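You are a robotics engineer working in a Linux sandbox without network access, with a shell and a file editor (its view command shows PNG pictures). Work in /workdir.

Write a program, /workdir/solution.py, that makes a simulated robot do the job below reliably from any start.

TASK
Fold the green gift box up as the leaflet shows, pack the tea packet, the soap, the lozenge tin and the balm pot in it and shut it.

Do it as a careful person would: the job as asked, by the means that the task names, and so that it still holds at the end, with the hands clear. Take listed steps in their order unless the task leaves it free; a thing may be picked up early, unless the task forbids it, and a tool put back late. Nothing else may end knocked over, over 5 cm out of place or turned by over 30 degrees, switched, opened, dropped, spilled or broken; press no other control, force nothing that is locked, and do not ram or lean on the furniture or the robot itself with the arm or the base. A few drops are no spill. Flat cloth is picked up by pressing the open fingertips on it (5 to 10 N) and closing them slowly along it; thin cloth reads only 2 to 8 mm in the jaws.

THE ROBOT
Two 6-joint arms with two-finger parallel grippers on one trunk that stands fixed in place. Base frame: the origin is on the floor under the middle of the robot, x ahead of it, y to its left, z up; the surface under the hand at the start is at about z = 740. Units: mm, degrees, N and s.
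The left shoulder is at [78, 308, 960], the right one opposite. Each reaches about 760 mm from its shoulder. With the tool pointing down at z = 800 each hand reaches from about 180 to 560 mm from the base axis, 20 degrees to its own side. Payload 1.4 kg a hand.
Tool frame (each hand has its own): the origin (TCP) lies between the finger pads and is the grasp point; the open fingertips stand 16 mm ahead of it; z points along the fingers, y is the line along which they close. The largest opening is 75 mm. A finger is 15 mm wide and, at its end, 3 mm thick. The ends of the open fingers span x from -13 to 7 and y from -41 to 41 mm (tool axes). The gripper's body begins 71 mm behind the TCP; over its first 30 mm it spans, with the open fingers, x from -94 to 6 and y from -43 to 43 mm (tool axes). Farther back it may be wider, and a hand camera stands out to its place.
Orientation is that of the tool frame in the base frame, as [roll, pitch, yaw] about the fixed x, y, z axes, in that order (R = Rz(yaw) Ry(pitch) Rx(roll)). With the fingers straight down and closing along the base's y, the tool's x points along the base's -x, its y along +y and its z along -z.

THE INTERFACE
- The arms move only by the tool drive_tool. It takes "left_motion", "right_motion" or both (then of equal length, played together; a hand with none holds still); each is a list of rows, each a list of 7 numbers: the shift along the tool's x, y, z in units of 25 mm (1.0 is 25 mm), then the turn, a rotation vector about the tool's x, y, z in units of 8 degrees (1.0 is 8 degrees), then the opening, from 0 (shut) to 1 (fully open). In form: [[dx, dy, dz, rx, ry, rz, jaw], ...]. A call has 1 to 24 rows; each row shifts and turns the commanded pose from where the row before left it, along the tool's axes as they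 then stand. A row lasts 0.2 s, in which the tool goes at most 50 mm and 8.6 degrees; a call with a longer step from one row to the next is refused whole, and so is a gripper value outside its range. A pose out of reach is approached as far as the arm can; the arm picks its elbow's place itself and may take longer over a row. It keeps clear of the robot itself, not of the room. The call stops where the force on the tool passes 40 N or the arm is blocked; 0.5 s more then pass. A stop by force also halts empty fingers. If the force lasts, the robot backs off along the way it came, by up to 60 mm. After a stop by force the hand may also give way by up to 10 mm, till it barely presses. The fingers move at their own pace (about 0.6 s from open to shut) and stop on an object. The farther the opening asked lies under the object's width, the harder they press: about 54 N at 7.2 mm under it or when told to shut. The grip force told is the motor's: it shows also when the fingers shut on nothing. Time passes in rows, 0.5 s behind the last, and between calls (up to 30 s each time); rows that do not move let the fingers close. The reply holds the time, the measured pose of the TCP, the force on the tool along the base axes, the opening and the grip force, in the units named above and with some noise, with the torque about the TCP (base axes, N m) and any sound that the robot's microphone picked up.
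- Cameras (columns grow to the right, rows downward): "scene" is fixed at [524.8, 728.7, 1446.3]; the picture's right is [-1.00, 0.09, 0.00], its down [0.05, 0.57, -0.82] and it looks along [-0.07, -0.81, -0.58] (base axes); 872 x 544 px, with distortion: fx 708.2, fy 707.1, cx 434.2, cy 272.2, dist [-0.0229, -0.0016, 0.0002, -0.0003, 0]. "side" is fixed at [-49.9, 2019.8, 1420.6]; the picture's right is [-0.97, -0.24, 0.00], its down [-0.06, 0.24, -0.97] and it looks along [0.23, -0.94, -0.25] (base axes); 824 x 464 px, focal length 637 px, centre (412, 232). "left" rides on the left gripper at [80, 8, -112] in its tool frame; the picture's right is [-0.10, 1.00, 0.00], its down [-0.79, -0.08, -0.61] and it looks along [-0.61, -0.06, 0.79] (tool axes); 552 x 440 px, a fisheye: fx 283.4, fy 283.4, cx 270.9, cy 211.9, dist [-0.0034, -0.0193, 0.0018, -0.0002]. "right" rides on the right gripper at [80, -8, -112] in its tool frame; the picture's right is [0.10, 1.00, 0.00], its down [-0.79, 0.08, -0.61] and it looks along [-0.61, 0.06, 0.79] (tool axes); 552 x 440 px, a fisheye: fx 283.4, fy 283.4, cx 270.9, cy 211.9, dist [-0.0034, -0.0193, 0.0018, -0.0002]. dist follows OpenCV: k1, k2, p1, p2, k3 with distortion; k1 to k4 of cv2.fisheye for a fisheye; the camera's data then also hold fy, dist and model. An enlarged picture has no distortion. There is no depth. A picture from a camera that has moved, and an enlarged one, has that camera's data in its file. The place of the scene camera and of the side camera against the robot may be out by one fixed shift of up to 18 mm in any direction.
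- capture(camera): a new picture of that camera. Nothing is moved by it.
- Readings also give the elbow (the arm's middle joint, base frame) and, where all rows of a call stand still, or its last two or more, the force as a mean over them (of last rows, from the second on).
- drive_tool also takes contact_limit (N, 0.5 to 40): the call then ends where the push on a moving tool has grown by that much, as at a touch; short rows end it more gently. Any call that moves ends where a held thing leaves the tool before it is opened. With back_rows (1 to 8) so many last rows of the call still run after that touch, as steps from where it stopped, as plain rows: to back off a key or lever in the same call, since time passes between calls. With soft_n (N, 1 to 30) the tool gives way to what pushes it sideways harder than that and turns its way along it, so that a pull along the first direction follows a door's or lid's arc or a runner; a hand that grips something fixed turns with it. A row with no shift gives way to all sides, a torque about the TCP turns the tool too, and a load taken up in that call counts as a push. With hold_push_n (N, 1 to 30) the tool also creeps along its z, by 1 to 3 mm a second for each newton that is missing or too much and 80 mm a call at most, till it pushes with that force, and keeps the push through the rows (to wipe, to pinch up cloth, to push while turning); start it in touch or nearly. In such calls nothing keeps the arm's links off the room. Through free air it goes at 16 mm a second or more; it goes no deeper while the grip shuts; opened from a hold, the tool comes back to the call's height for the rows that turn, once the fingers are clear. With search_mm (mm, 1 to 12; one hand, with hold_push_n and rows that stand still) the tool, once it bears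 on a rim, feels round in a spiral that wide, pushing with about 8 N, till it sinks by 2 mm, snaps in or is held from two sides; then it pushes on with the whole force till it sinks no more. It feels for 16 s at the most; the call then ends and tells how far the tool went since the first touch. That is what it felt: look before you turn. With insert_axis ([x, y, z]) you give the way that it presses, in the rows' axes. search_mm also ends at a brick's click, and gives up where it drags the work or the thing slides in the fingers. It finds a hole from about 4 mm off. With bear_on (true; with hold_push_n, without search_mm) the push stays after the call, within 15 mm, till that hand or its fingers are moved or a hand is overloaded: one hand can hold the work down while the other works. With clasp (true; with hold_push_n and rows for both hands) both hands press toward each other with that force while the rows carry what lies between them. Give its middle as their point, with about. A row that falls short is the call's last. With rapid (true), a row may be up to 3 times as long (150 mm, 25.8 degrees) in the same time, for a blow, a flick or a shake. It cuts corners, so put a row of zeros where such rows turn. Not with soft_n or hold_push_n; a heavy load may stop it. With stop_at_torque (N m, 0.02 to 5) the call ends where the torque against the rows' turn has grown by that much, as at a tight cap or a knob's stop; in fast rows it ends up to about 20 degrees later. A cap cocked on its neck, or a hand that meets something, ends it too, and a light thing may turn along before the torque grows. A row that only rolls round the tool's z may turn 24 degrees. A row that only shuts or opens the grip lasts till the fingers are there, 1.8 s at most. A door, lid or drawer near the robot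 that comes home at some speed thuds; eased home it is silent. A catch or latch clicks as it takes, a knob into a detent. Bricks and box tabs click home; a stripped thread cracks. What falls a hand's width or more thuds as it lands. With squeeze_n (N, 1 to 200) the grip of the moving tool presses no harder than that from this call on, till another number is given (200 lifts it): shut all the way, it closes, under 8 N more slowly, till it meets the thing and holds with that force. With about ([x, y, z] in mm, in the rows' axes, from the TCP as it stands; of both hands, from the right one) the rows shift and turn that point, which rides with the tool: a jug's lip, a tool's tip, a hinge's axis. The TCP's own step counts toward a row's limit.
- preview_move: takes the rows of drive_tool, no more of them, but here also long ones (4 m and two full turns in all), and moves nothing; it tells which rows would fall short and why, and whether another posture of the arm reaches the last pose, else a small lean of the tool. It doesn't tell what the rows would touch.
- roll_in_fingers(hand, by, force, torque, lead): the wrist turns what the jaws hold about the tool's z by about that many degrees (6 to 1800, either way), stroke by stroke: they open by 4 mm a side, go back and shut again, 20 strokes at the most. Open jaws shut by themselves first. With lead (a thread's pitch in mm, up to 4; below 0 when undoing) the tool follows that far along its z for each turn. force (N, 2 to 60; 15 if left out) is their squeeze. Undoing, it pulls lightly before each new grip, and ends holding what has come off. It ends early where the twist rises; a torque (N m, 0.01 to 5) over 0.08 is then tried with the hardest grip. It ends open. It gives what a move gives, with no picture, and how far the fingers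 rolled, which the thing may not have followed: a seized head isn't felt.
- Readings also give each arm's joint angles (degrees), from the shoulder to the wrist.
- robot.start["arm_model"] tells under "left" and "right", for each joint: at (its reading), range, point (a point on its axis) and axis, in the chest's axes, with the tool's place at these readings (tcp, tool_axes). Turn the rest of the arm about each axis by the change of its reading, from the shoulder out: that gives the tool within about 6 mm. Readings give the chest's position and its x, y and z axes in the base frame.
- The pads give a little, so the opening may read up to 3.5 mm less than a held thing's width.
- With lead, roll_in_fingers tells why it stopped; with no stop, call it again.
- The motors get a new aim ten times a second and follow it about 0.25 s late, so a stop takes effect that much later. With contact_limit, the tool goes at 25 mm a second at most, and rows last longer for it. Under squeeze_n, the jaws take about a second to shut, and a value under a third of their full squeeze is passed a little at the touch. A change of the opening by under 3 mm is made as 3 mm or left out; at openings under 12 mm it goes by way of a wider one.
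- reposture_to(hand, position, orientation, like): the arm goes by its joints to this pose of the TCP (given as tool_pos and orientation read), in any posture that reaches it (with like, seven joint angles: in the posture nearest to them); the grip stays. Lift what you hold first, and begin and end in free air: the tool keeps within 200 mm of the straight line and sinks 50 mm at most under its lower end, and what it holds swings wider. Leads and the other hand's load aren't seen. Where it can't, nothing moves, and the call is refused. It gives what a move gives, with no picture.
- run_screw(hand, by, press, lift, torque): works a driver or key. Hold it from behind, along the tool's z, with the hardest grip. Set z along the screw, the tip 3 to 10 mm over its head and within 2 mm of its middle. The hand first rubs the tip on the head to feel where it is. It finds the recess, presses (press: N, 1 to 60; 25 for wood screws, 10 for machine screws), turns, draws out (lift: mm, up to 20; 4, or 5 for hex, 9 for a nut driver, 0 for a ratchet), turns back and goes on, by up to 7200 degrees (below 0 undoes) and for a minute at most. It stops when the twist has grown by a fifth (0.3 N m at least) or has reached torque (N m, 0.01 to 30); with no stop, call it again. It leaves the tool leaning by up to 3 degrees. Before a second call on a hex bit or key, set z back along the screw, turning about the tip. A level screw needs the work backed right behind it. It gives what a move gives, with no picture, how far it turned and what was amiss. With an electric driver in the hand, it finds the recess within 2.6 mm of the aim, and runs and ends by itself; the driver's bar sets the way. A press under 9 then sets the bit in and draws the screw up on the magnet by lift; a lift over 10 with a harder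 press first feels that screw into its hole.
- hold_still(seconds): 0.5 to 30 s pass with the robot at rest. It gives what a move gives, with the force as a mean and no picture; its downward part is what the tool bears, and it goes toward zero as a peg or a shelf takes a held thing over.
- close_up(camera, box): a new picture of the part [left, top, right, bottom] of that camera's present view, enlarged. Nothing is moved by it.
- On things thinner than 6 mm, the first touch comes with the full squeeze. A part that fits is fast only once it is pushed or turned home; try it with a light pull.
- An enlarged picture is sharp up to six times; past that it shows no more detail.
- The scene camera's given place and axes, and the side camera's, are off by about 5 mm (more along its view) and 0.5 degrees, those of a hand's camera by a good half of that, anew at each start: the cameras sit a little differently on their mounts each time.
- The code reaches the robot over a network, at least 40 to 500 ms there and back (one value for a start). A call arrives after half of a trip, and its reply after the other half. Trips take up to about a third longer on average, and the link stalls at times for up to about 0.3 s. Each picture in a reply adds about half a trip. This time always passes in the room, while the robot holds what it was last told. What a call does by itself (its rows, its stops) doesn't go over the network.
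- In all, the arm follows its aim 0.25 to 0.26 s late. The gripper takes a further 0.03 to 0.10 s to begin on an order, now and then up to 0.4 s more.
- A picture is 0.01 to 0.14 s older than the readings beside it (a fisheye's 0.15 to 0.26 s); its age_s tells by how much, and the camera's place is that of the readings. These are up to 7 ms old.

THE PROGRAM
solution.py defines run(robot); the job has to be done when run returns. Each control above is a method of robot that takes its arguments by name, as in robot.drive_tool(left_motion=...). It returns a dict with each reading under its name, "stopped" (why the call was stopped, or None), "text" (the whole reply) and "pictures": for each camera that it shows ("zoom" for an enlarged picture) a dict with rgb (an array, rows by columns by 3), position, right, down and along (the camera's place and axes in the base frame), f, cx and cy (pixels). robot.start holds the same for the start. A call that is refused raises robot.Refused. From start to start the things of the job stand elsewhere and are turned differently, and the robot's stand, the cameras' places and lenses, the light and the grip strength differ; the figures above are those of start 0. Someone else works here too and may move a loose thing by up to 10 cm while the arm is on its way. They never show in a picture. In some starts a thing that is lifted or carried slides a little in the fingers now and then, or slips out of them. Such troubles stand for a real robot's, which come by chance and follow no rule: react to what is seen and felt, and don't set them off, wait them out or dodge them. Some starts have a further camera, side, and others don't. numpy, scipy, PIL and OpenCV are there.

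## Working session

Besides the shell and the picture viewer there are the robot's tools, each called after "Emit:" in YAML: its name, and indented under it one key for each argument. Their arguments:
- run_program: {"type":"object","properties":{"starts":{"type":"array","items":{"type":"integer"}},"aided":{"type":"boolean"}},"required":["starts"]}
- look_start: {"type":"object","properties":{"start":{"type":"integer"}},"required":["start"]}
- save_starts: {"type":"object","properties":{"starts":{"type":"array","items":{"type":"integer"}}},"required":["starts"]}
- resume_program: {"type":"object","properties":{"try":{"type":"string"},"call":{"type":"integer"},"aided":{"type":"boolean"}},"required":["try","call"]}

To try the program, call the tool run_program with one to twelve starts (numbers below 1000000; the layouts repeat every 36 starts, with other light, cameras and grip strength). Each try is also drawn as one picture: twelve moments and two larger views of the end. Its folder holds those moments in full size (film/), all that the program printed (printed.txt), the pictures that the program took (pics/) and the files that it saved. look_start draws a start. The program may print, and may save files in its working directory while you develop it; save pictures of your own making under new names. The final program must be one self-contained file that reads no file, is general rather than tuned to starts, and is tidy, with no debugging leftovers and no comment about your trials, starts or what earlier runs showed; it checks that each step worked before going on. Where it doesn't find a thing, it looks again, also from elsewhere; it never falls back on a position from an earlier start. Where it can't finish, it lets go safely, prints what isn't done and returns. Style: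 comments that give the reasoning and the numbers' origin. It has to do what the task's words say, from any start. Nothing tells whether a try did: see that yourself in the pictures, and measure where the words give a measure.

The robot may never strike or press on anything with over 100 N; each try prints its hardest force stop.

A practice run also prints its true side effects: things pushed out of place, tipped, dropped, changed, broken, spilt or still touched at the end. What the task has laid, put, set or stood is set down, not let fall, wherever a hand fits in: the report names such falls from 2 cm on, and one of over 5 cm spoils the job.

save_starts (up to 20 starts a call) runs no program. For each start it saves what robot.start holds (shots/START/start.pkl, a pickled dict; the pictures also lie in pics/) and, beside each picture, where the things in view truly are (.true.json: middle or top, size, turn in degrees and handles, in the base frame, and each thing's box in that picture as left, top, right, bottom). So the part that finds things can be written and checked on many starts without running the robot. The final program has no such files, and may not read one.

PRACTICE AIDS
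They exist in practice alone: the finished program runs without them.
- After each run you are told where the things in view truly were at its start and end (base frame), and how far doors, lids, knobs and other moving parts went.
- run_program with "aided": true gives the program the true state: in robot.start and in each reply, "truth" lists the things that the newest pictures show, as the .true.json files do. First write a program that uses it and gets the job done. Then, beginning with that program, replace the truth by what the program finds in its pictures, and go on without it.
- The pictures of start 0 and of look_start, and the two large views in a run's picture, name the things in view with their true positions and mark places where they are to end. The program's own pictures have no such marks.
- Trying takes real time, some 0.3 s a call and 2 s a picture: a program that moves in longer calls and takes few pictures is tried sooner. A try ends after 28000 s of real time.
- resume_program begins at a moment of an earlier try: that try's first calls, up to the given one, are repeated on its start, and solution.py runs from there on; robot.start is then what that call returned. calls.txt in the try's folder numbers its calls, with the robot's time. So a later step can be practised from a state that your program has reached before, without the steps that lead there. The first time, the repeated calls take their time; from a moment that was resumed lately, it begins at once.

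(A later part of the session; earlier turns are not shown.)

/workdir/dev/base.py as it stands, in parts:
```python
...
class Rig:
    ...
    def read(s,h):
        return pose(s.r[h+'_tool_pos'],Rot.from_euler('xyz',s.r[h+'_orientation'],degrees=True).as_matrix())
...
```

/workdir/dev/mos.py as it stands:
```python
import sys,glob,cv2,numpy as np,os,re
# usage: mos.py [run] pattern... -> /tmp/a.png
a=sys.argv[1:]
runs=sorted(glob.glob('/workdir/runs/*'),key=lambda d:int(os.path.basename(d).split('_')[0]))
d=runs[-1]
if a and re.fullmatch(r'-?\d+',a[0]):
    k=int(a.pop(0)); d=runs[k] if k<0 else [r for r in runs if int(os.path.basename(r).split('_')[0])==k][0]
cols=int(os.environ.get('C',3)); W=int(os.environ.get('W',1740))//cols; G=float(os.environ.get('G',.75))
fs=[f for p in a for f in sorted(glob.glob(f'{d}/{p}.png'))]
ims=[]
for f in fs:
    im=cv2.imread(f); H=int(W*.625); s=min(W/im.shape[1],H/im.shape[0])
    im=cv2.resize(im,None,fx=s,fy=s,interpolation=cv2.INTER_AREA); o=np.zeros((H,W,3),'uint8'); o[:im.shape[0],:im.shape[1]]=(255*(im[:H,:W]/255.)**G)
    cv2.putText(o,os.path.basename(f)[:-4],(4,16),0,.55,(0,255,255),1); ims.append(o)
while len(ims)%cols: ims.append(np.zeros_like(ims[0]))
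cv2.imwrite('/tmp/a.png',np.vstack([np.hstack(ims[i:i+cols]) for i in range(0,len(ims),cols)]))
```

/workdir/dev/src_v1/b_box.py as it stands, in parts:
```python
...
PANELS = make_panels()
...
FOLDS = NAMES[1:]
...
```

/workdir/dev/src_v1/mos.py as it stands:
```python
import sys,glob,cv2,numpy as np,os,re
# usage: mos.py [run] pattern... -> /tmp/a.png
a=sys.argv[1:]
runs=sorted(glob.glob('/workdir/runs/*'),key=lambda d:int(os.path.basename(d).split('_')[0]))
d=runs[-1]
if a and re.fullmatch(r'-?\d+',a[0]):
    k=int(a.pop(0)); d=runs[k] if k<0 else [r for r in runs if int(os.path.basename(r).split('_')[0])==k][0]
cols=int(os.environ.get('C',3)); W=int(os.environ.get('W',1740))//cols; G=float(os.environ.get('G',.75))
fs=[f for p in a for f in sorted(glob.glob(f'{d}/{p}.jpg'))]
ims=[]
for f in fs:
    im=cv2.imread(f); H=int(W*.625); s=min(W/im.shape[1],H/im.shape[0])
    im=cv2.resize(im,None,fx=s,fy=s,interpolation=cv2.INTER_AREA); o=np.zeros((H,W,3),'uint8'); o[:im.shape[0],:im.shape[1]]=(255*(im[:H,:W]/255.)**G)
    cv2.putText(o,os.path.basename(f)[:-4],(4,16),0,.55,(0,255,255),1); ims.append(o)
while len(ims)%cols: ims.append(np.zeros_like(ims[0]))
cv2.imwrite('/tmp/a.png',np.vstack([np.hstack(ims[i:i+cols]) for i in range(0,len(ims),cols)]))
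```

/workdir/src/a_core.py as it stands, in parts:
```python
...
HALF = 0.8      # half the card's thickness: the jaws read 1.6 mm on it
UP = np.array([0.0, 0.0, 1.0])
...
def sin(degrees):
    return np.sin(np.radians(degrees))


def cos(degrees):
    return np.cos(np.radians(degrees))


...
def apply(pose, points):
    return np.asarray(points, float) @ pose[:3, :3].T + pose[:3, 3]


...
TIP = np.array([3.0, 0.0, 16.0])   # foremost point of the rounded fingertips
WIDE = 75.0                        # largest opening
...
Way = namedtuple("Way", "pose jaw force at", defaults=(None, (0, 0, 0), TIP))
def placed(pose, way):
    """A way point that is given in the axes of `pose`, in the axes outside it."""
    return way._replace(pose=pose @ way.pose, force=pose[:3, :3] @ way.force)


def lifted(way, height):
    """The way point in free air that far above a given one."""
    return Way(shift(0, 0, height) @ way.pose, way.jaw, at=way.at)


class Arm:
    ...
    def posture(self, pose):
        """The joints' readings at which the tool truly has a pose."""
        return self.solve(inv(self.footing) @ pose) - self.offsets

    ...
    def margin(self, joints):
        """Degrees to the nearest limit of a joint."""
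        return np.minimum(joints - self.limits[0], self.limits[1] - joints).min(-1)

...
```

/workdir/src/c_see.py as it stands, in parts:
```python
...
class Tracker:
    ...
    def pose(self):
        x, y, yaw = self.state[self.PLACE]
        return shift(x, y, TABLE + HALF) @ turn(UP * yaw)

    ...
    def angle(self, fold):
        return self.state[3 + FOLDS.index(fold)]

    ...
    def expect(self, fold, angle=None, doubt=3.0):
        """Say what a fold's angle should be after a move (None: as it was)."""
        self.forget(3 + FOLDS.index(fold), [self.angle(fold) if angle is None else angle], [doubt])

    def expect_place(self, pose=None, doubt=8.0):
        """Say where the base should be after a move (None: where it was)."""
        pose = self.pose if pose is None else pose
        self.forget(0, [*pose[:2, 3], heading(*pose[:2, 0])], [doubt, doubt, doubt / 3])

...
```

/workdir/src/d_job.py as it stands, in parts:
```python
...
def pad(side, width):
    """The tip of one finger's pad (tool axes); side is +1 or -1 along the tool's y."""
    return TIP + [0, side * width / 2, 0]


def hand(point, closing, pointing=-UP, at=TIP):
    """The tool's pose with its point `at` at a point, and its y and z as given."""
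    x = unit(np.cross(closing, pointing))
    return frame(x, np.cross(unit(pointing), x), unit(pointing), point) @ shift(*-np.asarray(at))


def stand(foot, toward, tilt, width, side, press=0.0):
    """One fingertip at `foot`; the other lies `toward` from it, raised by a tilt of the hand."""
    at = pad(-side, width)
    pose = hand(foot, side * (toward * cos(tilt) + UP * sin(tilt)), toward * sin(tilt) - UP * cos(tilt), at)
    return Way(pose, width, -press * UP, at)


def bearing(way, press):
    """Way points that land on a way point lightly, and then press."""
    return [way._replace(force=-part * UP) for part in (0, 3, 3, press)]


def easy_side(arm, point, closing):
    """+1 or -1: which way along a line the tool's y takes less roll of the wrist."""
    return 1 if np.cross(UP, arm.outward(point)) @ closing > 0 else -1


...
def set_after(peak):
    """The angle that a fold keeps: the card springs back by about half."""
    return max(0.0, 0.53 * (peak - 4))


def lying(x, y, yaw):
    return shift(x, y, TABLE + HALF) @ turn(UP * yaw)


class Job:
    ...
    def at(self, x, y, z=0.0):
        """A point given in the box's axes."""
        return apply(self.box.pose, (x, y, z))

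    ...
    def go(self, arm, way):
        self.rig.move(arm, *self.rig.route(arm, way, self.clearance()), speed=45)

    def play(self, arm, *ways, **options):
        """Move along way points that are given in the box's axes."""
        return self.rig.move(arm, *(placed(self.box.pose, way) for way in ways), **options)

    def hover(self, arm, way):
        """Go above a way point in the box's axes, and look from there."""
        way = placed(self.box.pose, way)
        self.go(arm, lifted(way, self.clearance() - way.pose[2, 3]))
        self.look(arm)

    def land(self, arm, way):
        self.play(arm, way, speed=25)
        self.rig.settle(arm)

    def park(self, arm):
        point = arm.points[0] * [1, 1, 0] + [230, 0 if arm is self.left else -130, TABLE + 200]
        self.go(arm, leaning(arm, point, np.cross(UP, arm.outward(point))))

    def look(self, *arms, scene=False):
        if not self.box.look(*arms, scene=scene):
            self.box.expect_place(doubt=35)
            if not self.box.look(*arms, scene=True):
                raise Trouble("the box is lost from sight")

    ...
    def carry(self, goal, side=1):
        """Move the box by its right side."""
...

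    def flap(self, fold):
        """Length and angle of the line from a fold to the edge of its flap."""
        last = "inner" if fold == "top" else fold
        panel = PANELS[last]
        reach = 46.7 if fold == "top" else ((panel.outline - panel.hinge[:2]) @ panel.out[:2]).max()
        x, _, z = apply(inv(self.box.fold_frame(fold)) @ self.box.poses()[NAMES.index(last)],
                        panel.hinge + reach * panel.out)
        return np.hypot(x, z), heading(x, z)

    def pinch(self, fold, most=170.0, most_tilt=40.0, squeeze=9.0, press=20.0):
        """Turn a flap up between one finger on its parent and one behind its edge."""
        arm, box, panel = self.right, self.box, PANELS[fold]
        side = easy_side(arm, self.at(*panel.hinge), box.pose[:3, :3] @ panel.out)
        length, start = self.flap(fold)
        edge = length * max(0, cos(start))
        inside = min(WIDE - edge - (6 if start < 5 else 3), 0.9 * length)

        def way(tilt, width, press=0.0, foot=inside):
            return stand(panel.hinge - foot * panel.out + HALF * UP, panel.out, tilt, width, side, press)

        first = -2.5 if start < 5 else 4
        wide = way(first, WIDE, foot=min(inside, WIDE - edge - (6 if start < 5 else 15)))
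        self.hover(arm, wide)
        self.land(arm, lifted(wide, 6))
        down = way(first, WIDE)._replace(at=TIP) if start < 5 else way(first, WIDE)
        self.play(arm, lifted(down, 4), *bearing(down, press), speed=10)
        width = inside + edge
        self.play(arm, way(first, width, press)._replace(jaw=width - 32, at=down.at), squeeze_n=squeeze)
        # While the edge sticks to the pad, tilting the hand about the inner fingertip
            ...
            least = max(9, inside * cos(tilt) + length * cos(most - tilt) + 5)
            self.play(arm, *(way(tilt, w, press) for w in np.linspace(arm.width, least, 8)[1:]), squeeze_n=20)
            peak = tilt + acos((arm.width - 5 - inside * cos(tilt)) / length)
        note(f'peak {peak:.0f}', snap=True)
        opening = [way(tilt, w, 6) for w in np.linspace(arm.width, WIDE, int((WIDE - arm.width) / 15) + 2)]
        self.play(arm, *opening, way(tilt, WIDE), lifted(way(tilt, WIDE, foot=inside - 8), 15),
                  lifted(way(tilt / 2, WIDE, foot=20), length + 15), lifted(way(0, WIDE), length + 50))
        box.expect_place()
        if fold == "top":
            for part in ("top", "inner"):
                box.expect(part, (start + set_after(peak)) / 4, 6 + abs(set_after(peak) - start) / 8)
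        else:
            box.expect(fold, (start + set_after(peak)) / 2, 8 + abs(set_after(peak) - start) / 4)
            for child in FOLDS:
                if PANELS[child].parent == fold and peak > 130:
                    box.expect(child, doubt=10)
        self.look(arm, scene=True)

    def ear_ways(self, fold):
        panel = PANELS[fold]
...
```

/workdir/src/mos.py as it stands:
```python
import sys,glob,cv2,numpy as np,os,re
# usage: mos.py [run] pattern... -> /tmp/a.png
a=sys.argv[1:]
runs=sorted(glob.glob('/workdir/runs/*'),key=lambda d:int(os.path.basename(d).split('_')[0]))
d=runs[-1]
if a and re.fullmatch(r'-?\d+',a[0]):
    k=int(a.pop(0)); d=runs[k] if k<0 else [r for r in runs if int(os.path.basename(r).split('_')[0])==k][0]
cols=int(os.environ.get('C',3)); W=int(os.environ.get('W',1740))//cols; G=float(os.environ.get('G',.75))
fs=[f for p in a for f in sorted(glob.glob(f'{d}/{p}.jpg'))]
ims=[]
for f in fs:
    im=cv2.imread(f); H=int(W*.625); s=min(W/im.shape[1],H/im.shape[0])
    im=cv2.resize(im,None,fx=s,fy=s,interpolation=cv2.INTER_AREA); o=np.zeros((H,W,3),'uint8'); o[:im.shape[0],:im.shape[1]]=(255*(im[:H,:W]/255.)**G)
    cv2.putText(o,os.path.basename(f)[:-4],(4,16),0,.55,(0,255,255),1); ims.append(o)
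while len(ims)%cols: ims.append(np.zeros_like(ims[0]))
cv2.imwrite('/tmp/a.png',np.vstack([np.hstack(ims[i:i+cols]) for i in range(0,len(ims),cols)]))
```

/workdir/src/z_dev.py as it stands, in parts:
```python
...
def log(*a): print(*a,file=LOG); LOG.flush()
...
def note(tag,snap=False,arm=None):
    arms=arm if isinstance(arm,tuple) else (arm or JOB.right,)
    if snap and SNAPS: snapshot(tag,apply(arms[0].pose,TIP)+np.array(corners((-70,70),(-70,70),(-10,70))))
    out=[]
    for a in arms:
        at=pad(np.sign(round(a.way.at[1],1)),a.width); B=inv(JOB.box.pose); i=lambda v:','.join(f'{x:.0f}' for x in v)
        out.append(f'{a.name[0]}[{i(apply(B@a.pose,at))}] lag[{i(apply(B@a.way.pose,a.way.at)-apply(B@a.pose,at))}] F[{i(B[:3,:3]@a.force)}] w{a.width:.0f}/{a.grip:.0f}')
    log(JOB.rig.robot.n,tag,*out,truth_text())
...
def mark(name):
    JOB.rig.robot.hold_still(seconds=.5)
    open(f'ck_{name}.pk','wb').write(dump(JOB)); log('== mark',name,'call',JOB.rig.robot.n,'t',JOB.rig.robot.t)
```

Emit:
resume_program:
  try: "022_start6"
  call: 148
  aided: true

```text
start 6: the program ran to its end; ended at 396 s after 96 calls; force stops 0; side effects: none; picture: runs/023_start6/film.png
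truly, at the start (base frame, mm): green gift box middle [497.0, -212.0, 741.0], turned 171.0 degrees; tea packet middle [379.0, 76.0, 758.0], turned -97.0 degrees; green gift box inside top [497.0, -214.0, 742.0], turned 171.0 degrees; soap middle [395.0, 170.0, 758.0], turned -97.0 degrees; lozenge tin middle [478.0, 156.0, 757.0], turned -97.0 degrees; balm pot middle [462.0, 62.0, 757.0], turned -99.0 degrees; green gift box right side middle [388.0, -195.0, 741.0], turned to 0.0 degrees (shut 90.0, open 0.0); green gift box right back ear middle [372.0, -293.0, 741.0], turned to 0.0 degrees (shut 90.0, open 0.0); goods board middle [429.0, 116.0, 744.0], turned -99.0 degrees; green gift box right front ear middle [404.0, -94.0, 741.0], turned to -0.0 degrees (shut 90.0, open 0.0); green gift box back wall middle [481.0, -311.0, 741.0], turned to -0.0 degrees (shut 90.0, open 0.0); green gift box right lid wing middle [365.0, -392.0, 741.0], turned to 0.0 degrees (shut 90.0, open 0.0); green gift box front wall middle [513.0, -113.0, 741.0], turned to -0.0 degrees (shut 90.0, open 0.0); green gift box wall top middle [517.0, -87.0, 741.0], turned to -0.0 degrees (shut 90.0, open 0.0); green gift box inner wall middle [521.0, -60.0, 741.0], turned to -0.0 degrees (shut 90.0, open 0.0); green gift box lid middle [466.0, -405.0, 741.0], turned to 0.0 degrees (shut 90.0, open 0.0)
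truly, at the end (base frame, mm): green gift box middle [435.0, -230.0, 741.0], turned 175.0 degrees; tea packet middle [379.0, 76.0, 758.0], turned -97.0 degrees; green gift box inside top [435.0, -232.0, 743.0], turned 175.0 degrees; soap middle [395.0, 170.0, 758.0], turned -97.0 degrees; lozenge tin middle [478.0, 156.0, 757.0], turned -97.0 degrees; balm pot middle [462.0, 62.0, 757.0], turned -99.0 degrees; green gift box inner wall middle [448.0, -77.0, 744.0], turned to 2.9 degrees (shut 90.0, open 0.0); green gift box wall top middle [446.0, -104.0, 741.0], turned to 2.4 degrees (shut 90.0, open 0.0); green gift box front wall middle [443.0, -131.0, 741.0], turned to 0.0 degrees (shut 90.0, open 0.0); green gift box right front ear middle [379.0, -149.0, 771.0], turned to 83.1 degrees (shut 90.0, open 0.0); green gift box left front ear middle [510.0, -168.0, 775.0], turned to 97.9 degrees (shut 90.0, open 0.0); green gift box left side middle [530.0, -239.0, 764.0], turned to 66.4 degrees (shut 90.0, open 0.0); green gift box right side middle [344.0, -222.0, 765.0], turned to 77.8 degrees (shut 90.0, open 0.0); goods board middle [429.0, 116.0, 744.0], turned -99.0 degrees; green gift box right back ear middle [363.0, -301.0, 770.0], turned to 81.9 degrees (shut 90.0, open 0.0); green gift box left back ear middle [500.0, -314.0, 774.0], turned to 78.4 degrees (shut 90.0, open 0.0)
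truly, parts that move: green gift box right side turns from 90 (shut) to 0 (open) degrees: 0 at the start, 0 to 90 on the way, 77.8 at the end; green gift box right back ear turns from 90 (shut) to 0 (open) degrees: 0 at the start, -4.6 to 157.8 on the way, 81.9 at the end; green gift box right front ear turns from 90 (shut) to 0 (open) degrees: -0 at the start, -4.5 to 159.5 on the way, 83.1 at the end; green gift box back wall turns from 90 (shut) to 0 (open) degrees: -0 at the start, -0.9 to 1 on the way, 0 at the end; green gift box right lid wing turns from 90 (shut) to 0 (open) degrees: 0 at the start, 0 to 0.2 on the way, 0.2 at the end; green gift box front wall turns from 90 (shut) to 0 (open) degrees: -0 at the start, -0 to 0.7 on the way, 0 at the end; green gift box wall top turns from 90 (shut) to 0 (open) degrees: -0 at the start, -0 to 2.4 on the way, 2.4 at the end; green gift box inner wall turns from 90 (shut) to 0 (open) degrees: -0 at the start, -0 to 3.2 on the way, 2.9 at the end
```

```bash
cd /workdir/src; ./lg; head -3 ../runs/022_start6/calls.txt;  tail -2 ../runs/022_start6/calls.txt
```

```text
== runs/023_start6
margins [54, 54, 50, 49, 53, 38, 37, 52, 50, 35]
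153 ear0 r[88,-104,22] lag[-1,31,-22] F[0,-1,0] w2/33 | 426 -224 175 rs:87 rfe:-4 rbe:-4 ls:76
156 ear1 r[77,-40,20] lag[9,15,-20] F[-3,-2,13] w2/34 | 425 -224 175 rs:88 rfe:160
157 ear2 r[51,-39,105] lag[35,-8,-25] F[0,1,-2] w75/0 | 425 -224 175 rs:78 rfe:83
159 seen | 425 -224 175 
margins [2, 2, 26, 27, 27, 27, 27, 27, 27, 13]
165 ear0 r[-88,-128,19] lag[2,55,-19] F[0,-0,2] w2/33 | 427 -224 175 ls:87
168 ear1 r[-67,-25,18] lag[-20,0,-18] F[6,0,14] w2/34 | 434 -237 183 lfe:149
169 ear2 r[-29,-41,105] lag[-57,-6,-25] F[2,1,-2] w75/0 | 434 -237 183 ls:76 lfe:76
171 seen | 434 -237 183 
margins [42, 42, 57, 54, 55, 54, 54, 54, 54, 38]
177 ear0 r[92,102,21] lag[-6,-29,-21] F[1,1,-2] w2/33 | 431 -237 183 rs:87
180 ear1 r[81,42,20] lag[5,-17,-20] F[-4,-0,11] w2/34 | 427 -236 185 rbe:158
181 ear2 r[55,39,106] lag[31,8,-26] F[0,-0,-1] w75/0 | 428 -237 186 rs:78 rbe:82
183 seen | 428 -237 186 
margins [24, 24, 29, 29, 30, 29, 29, 30, 30, 15]
189 ear0 r[-86,125,20] lag[0,-52,-20] F[2,-0,1] w2/33 | 428 -235 185 ls:86
192 ear1 r[-65,25,20] lag[-21,-0,-20] F[6,0,13] w2/34 | 433 -227 180 lbe:150
193 ear2 r[-32,41,107] lag[-54,7,-27] F[-0,-0,-1] w75/0 | 434 -227 180 ls:77 lbe:78
195 seen | 434 -227 180 
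== mark ears call 196 t 323.1
204 tilted 40 w63 r[-4,-112,-1] lag[4,4,1] F[5,-1,20] w41/0 | 434 -224 180 top:2 inn:3 lfe:139
205 peak 55 r[-4,-112,-1] lag[4,4,1] F[5,-1,20] w41/0 | 434 -224 180 
208 seen | 432 -231 177 ls:68 lfe:85
208  look rs  483/510 431 -235 177 inn:8 rs:79 rfe:83 rbe:80 ls:69 lfe:85 lbe:77  ERR top:-4 inn:5
210  look r  123/124 431 -235 177 top:-2 inn:9 rs:79 rfe:83 rbe:80 ls:69 lfe:84 lbe:77  ERR top:-4 inn:6
215 tilted 40 w66 r[-1,-102,-1] lag[1,-3,2] F[4,-1,25] w40/0 | 433 -230 177 ls:79 lfe:156
216 peak 54 r[-1,-102,-1] lag[1,-3,2] F[4,-1,25] w40/0 | 433 -230 177 
219 seen | 433 -231 176 ls:70 lfe:93
219  look rs  475/520 432 -234 176 inn:7 rs:79 rfe:83 rbe:80 ls:70 lfe:92 lbe:77  ERR top:-3 inn:4
221  look r  135/135 432 -234 176 top:-2 inn:8 rs:79 rfe:83 rbe:80 ls:70 lfe:92 lbe:77  ERR top:-4 inn:5
227 tilted 40 w66 r[-3,-103,-1] lag[3,-1,2] F[7,-2,23] w40/0 | 434 -229 176 ls:77 lfe:157
228 peak 54 r[-3,-103,-1] lag[3,-1,2] F[7,-2,23] w40/0 | 434 -229 176 
231 seen | 434 -231 176 ls:65 lfe:96
231  look rs  480/514 433 -234 176 inn:7 rs:79 rfe:83 rbe:80 ls:66 lfe:95 lbe:77  ERR top:-3 inn:4
233  look r  128/128 433 -234 176 top:-2 inn:9 rs:79 rfe:83 rbe:80 ls:66 lfe:95 lbe:77  ERR top:-4 inn:6
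239 tilted 40 w66 r[-2,-102,-1] lag[2,-2,1] F[9,-0,23] w40/0 | 435 -229 176 ls:79 lfe:163
240 peak 54 r[-2,-102,-1] lag[2,-2,1] F[9,-0,23] w40/0 | 435 -229 176 
243 seen | 435 -230 175 ls:66 lfe:98
243  look rs  474/512 433 -234 175 inn:8 rs:79 rfe:83 rbe:80 ls:66 lfe:97 lbe:77  ERR top:-4 inn:5
== mark top call 244 t 395.4
end 395.4 real 340
1 2.4 s drive_tool
2 2.6 s capture
3 6.3 s drive_tool
279 454.5 s close_up
280 456.5 s hold_still
```

```bash
cd /workdir/src
python3 - <<'E'
s=open('d_job.py').read()
a=s.index('    def flap(self'); b=s.index('    def pinch(')
s=s[:a]+'''    def flap(self, fold):
        """A flap's length, and its angle to the table."""
        panel = PANELS[fold]
        if fold == "inner":
            return 47.5, self.box.angle("top") + self.box.angle("inner")
        return ((panel.outline - panel.hinge[:2]) @ panel.out[:2]).max(), self.box.angle(fold)

'''+s[b:]
s=s.replace('''        inside = min(WIDE - edge - (6 if start < 5 else 3), 0.9 * length)
''','''        low = start < 10   # the outer fingertip has to be down on the table to catch the edge
        inside = min(WIDE - edge - (6 if low else 3), 0.85 * length)
        hinge = panel.hinge + HALF * UP + (22 * X if fold == "inner" else 0)
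''')
s=s.replace("stand(panel.hinge - foot * panel.out + HALF * UP, panel.out, tilt, width, side, press)","stand(hinge - foot * panel.out, panel.out, tilt, width, side, press)")
s=s.replace("first = -2.5 if start < 5 else 4","first = -2.5 if low else 2").replace("start < 5","low")
s=s.replace('''        if fold == "top":
            for part in ("top", "inner"):
                box.expect(part, (start + set_after(peak)) / 4, 6 + abs(set_after(peak) - start) / 8)
        else:
            box.expect(fold, (start + set_after(peak)) / 2, 8 + abs(set_after(peak) - start) / 4)
            for child in FOLDS:
                if PANELS[child].parent == fold and peak > 130:
                    box.expect(child, doubt=10)
''','''        box.expect(fold, (start + set_after(peak)) / 2, 8 + abs(set_after(peak) - start) / 4)
        if fold == "inner":
            box.expect("top", box.angle("inner") / 5)
        for child in FOLDS:
            if PANELS[child].parent == fold and peak > 130:
                box.expect(child, doubt=10)
''')
s+='''    def front(self):
        left, right, box = self.left, self.right, self.box
        side = easy_side(left, self.at(0, -75), -box.pose[:3, 1])

        def way(inner, outer, z):
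            """The pads at these distances outside the front fold."""
            return Way(hand((0, -75.6 - (inner + outer) / 2, z), -side * Y), outer - inner)

        def holding(angle, width=0):
            return way(53 * cos(angle) - width / 2, 53 * cos(angle) + width / 2, 24 + 53 * sin(angle))

        pin = stand(np.array([22, 45, HALF]), -Y, 30, 14, easy_side(right, self.at(0, 45), -box.pose[:3, 1]))
        log('side', side, [round(float(left.margin(left.posture(box.pose @ w.pose)))) for w in (holding(0), way(-30, 2, 20))])
        self.park(right)
        self.hover(left, holding(0, WIDE))
        self.go(right, placed(box.pose, lifted(pin, 8)))
        self.play(right, *bearing(pin, 16))
        note('pinned', True)
        self.land(left, holding(0, 60))
        self.play(left, holding(0), squeeze_n=25)
        note('gripped', True, left)
        self.play(left, *(holding(a) for a in range(10, 91, 10)))
        note('raised', True, left)
        self.play(left, holding(75), holding(60), holding(50), holding(50, 40), holding(50, 40), way(15, 55, 105), way(70, 95, 105), way(70, 95, 72))
        note('behind', True, left)
        for k, part in enumerate(([(25, 50, 75), (2, 27, 78)], [(-16, 10, 70), (-27, 18, 55)], [(-30, 18, 45), (-28, 18, 36)],
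                     [(-28, 2, 36), (-22, 1, 28)], [(-14, 1, 23), (-8, 1, 18)], [(-3, -3, 18)])):
            self.play(left, *(way(*p) for p in part), speed=12, squeeze_n=50)
            note(f'roll{k}', True, left)
        self.play(left, way(-20, 14, 18), way(-20, 14, 18), way(-30, 24, 70), way(0, 75, 110))
        note('off', True, left)
        self.play(right, pin, lifted(pin, 60))
        self.park(right)
        box.expect_place()
        for fold in FOLDS:
            if fold in ("front", "top", "inner") or "side" in fold or "front ear" in fold:
                box.expect(fold, 89, 3)
        self.look(left, scene=True)
        self.park(left)


'''
open('d_job.py','w').write(s)
s=open('z_dev.py').read()
s=s.replace("at=pad(np.sign(round(a.way.at[1],1)),a.width);","tip=abs(a.way.at[2]-16)<.1; at=pad(np.sign(round(a.way.at[1],1)),a.width) if tip else TIP;").replace("apply(B@a.way.pose,a.way.at)-","apply(B@a.way.pose,a.way.at if tip else TIP)-")
open('z_dev.py','w').write(s)
E
cat > e4.py <<'E'
def script(j):
    for k in range(5):
        if j.flap('inner')[1]>58: break
        j.pinch('inner',most_tilt=36)
    j.carry(lying(395,-160,190))
    mark('top')
    j.front()
    mark('front')
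E
./mk e4.py 023 ears
```

```text
resume 023_start6 196
```

Emit:
resume_program:
  try: "023_start6"
  call: 196
  aided: true

```text
start 6: the program ran to its end; ended at 471 s after 96 calls; force stops 0; side effects: none; picture: runs/024_start6/film.png
truly, at the start (base frame, mm): green gift box middle [497.0, -212.0, 741.0], turned 171.0 degrees; tea packet middle [379.0, 76.0, 758.0], turned -97.0 degrees; green gift box inside top [497.0, -214.0, 742.0], turned 171.0 degrees; soap middle [395.0, 170.0, 758.0], turned -97.0 degrees; lozenge tin middle [478.0, 156.0, 757.0], turned -97.0 degrees; balm pot middle [462.0, 62.0, 757.0], turned -99.0 degrees; green gift box right side middle [388.0, -195.0, 741.0], turned to 0.0 degrees (shut 90.0, open 0.0); green gift box right back ear middle [372.0, -293.0, 741.0], turned to 0.0 degrees (shut 90.0, open 0.0); goods board middle [429.0, 116.0, 744.0], turned -99.0 degrees; green gift box right front ear middle [404.0, -94.0, 741.0], turned to -0.0 degrees (shut 90.0, open 0.0); green gift box back wall middle [481.0, -311.0, 741.0], turned to -0.0 degrees (shut 90.0, open 0.0); green gift box right lid wing middle [365.0, -392.0, 741.0], turned to 0.0 degrees (shut 90.0, open 0.0); green gift box front wall middle [513.0, -113.0, 741.0], turned to -0.0 degrees (shut 90.0, open 0.0); green gift box wall top middle [517.0, -87.0, 741.0], turned to -0.0 degrees (shut 90.0, open 0.0); green gift box inner wall middle [521.0, -60.0, 741.0], turned to -0.0 degrees (shut 90.0, open 0.0); green gift box lid middle [466.0, -405.0, 741.0], turned to 0.0 degrees (shut 90.0, open 0.0)
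truly, at the end (base frame, mm): green gift box middle [400.0, -153.0, 741.0], turned -170.0 degrees; tea packet middle [379.0, 76.0, 758.0], turned -97.0 degrees; green gift box inside top [401.0, -154.0, 743.0], turned -170.0 degrees; soap middle [395.0, 170.0, 758.0], turned -97.0 degrees; lozenge tin middle [478.0, 156.0, 757.0], turned -97.0 degrees; balm pot middle [462.0, 62.0, 757.0], turned -99.0 degrees; green gift box right lid wing middle [334.0, -366.0, 741.0], turned to 0.2 degrees (shut 90.0, open 0.0); green gift box lid flap middle [449.0, -435.0, 741.0], turned to 0.1 degrees (shut 90.0, open 0.0); green gift box lid middle [433.0, -346.0, 741.0], turned to -0.1 degrees (shut 90.0, open 0.0); green gift box right back ear middle [349.0, -239.0, 770.0], turned to 81.5 degrees (shut 90.0, open 0.0); green gift box back wall middle [417.0, -251.0, 741.0], turned to 0.1 degrees (shut 90.0, open 0.0); goods board middle [429.0, 116.0, 744.0], turned -99.0 degrees; green gift box right side middle [310.0, -168.0, 765.0], turned to 78.1 degrees (shut 90.0, open 0.0); green gift box left back ear middle [479.0, -218.0, 771.0], turned to 78.8 degrees (shut 90.0, open 0.0); green gift box left lid wing middle [533.0, -332.0, 741.0], turned to 0.2 degrees (shut 90.0, open 0.0); green gift box inner wall middle [375.0, -3.0, 751.0], turned to 18.2 degrees (shut 90.0, open 0.0)
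truly, parts that move: green gift box right side turns from 90 (shut) to 0 (open) degrees: 0 at the start, 0 to 89.8 on the way, 78.1 at the end; green gift box right back ear turns from 90 (shut) to 0 (open) degrees: 0 at the start, -4.6 to 157.8 on the way, 81.5 at the end; green gift box right front ear turns from 90 (shut) to 0 (open) degrees: -0 at the start, -4.5 to 159.5 on the way, 82.7 at the end; green gift box back wall turns from 90 (shut) to 0 (open) degrees: -0 at the start, -0.9 to 1 on the way, 0.1 at the end; green gift box right lid wing turns from 90 (shut) to 0 (open) degrees: 0 at the start, 0 to 0.2 on the way, 0.2 at the end; green gift box front wall turns from 90 (shut) to 0 (open) degrees: -0 at the start, -0.1 to 0.7 on the way, 0 at the end; green gift box wall top turns from 90 (shut) to 0 (open) degrees: -0 at the start, -0 to 15.1 on the way, 4 at the end; green gift box inner wall turns from 90 (shut) to 0 (open) degrees: -0 at the start, -0 to 43.1 on the way, 18.2 at the end
```

```bash
cd /workdir/src; ./lg; C=4 W=1700 python3 mos.py 's*pinned' 's*gripped' 's*raised' 's*behind' 's*roll*' 's*off'
```

```text
== runs/024_start6
204 tilted 36 w62 r[22,-115,-1] lag[-0,7,1] F[4,-4,17] w38/0 | 435 -224 180 rs:78 rfe:83 rbe:82 ls:77 lfe:74 lbe:78
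205 peak 56 r[22,-115,-1] lag[-0,7,1] F[4,-4,17] w38/0 | 435 -224 180 
208 seen | 436 -230 180 
208  look rs  464/493 434 -233 180 rs:79 rfe:83 rbe:80 ls:77 lfe:77 lbe:76  ERR lfe:3
210  look r  149/149 434 -233 180 rs:79 rfe:83 rbe:80 ls:77 lfe:77 lbe:76  ERR lfe:3
214 tilted 36 w62 r[22,-108,-1] lag[0,-1,2] F[-0,-1,19] w39/0 | 436 -228 180 
215 peak 56 r[22,-108,-1] lag[0,-1,2] F[-0,-1,19] w39/0 | 436 -228 180 
218 seen | 436 -228 180 
218  look rs  462/493 435 -231 180 rs:79 rfe:83 rbe:80 ls:77 lfe:77 lbe:77  ERR lfe:3
220  look r  150/150 435 -231 180 rs:79 rfe:83 rbe:80 ls:77 lfe:77 lbe:77  ERR lfe:3
224 tilted 36 w62 r[21,-109,-1] lag[1,0,2] F[-0,-1,18] w37/0 | 436 -225 180 
225 peak 56 r[21,-109,-1] lag[1,0,2] F[-0,-1,18] w37/0 | 436 -225 180 
228 seen | 437 -227 180 
228  look rs  468/492 436 -230 180 rs:79 rfe:83 rbe:80 ls:77 lfe:77 lbe:77  ERR lfe:3
230  look r  151/151 436 -230 180 rs:79 rfe:83 rbe:80 ls:77 lfe:77 lbe:77  ERR lfe:3
235 tilted 36 w62 r[19,-117,-1] lag[3,9,2] F[-4,-3,18] w40/0 | 437 -229 180 top:4 inn:10 lfe:72
236 peak 56 r[19,-117,-1] lag[3,9,2] F[-4,-3,18] w40/0 | 437 -229 180 
239 seen | 437 -233 180 
239  look rs  458/492 436 -236 180 top:2 inn:13 rs:79 rfe:83 rbe:80 ls:76 lfe:77 lbe:77  ERR lfe:5
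241  look r  135/135 436 -236 180 inn:13 rs:79 rfe:83 rbe:80 ls:77 lfe:77 lbe:77  ERR inn:3 lfe:5
246 tilted 36 w62 r[23,-110,-1] lag[-1,6,2] F[1,-4,19] w54/6 | 437 -236 180 top:15 inn:43
247 peak 67 r[23,-110,-1] lag[-1,6,2] F[1,-4,19] w54/6 | 437 -236 180 
250 seen | 438 -242 180 top:4 inn:18
250  look rs  454/485 437 -245 180 top:3 inn:20 rs:79 rfe:83 rbe:80 ls:76 lfe:77 lbe:77  ERR lfe:5
253 carried r[128,-70,17] lag[-0,0,1] F[-1,-1,0] w2/23 | 398 -157 190 rs:89
256 seen | 398 -157 190 rs:78
== mark top call 257 t 417.8
side 1 [29, -11]
263 pinned r[22,48,1] lag[-0,-3,0] F[2,1,20] w16/0 | 399 -154 190 
268 gripped l[0,-129,22] lag[-0,1,2] F[0,1,0] w1/0 | 399 -154 190 
270 raised l[20,-110,40] lag[-20,34,37] F[5,-9,1] w1/0 | 399 -154 190 
272 behind l[-3,-158,73] lag[3,0,-1] F[-0,1,2] w25/0 | 399 -154 190 
274 roll0 l[-1,-92,80] lag[1,2,-2] F[5,-6,-1] w25/0 | 399 -154 190 
276 roll1 l[23,-110,20] lag[-23,38,35] F[-5,8,-1] w45/0 | 399 -154 190 
278 roll2 l[24,-108,7] lag[-24,37,29] F[2,-2,2] w45/0 | 399 -154 190 
280 roll3 l[24,-103,4] lag[-24,38,24] F[1,-3,4] w23/0 | 399 -154 190 
282 roll4 l[-0,-72,21] lag[0,0,-3] F[3,-2,2] w9/0 | 400 -154 190 lfe:78
284 roll5 l[-3,-71,24] lag[3,-2,-6] F[1,-1,-0] w0/38 | 400 -154 190 
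286 off l[-7,-116,110] lag[7,3,-0] F[2,-2,-1] w75/0 | 400 -154 190 
290 seen | 400 -153 190 
290  look ls  410/480 398 -155 190 fro:-2 top:88 inn:88 rs:79 rfe:82 rbe:80 ls:78 lfe:78 lbe:77  ERR top:84 inn:70
== mark front call 292 t 471.1
end 471.1 real 278
```

View /tmp/a.png

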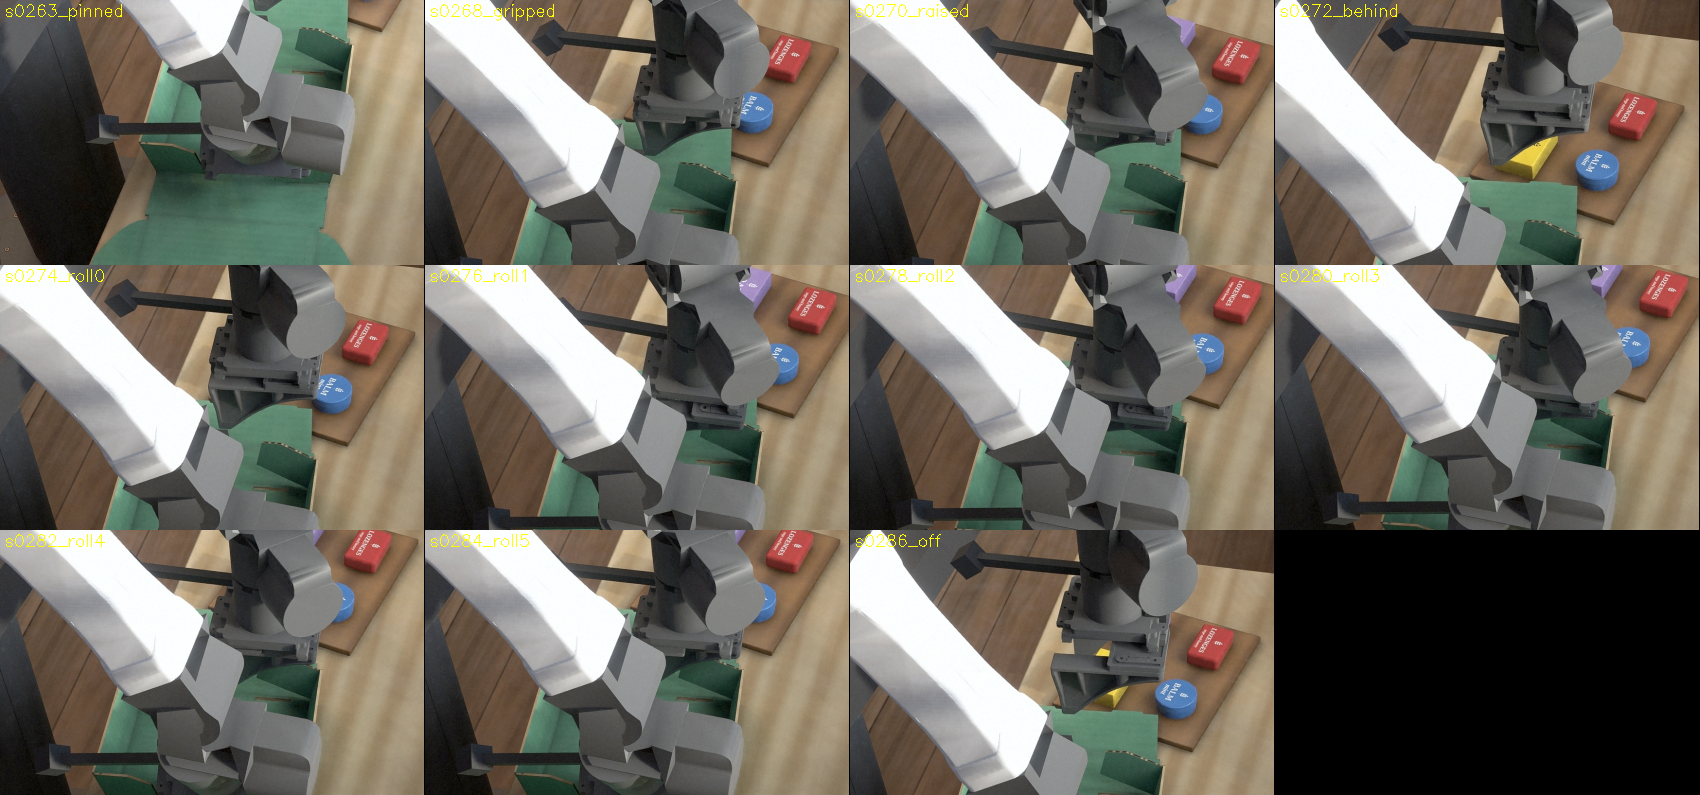

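```bash
cd /workdir; ls; ls src; wc -l src/*.py
```

```text
__pycache__
dev
pics
runs
shots
solution.py
src
start0
a_core.py
b_box.py
c_see.py
d_job.py
e1.py
e2.py
e3.py
e4.py
lg
mk
mos.py
off.py
t1.py
t2.py
t3.py
y_draw.py
z_dev.py
  325 src/a_core.py
  130 src/b_box.py
  406 src/c_see.py
  282 src/d_job.py
   10 src/e1.py
   28 src/e2.py
   19 src/e3.py
    8 src/e4.py
   16 src/mos.py
   17 src/off.py
    8 src/t1.py
   19 src/t2.py
   11 src/t3.py
   32 src/y_draw.py
   66 src/z_dev.py
 1377 total
```

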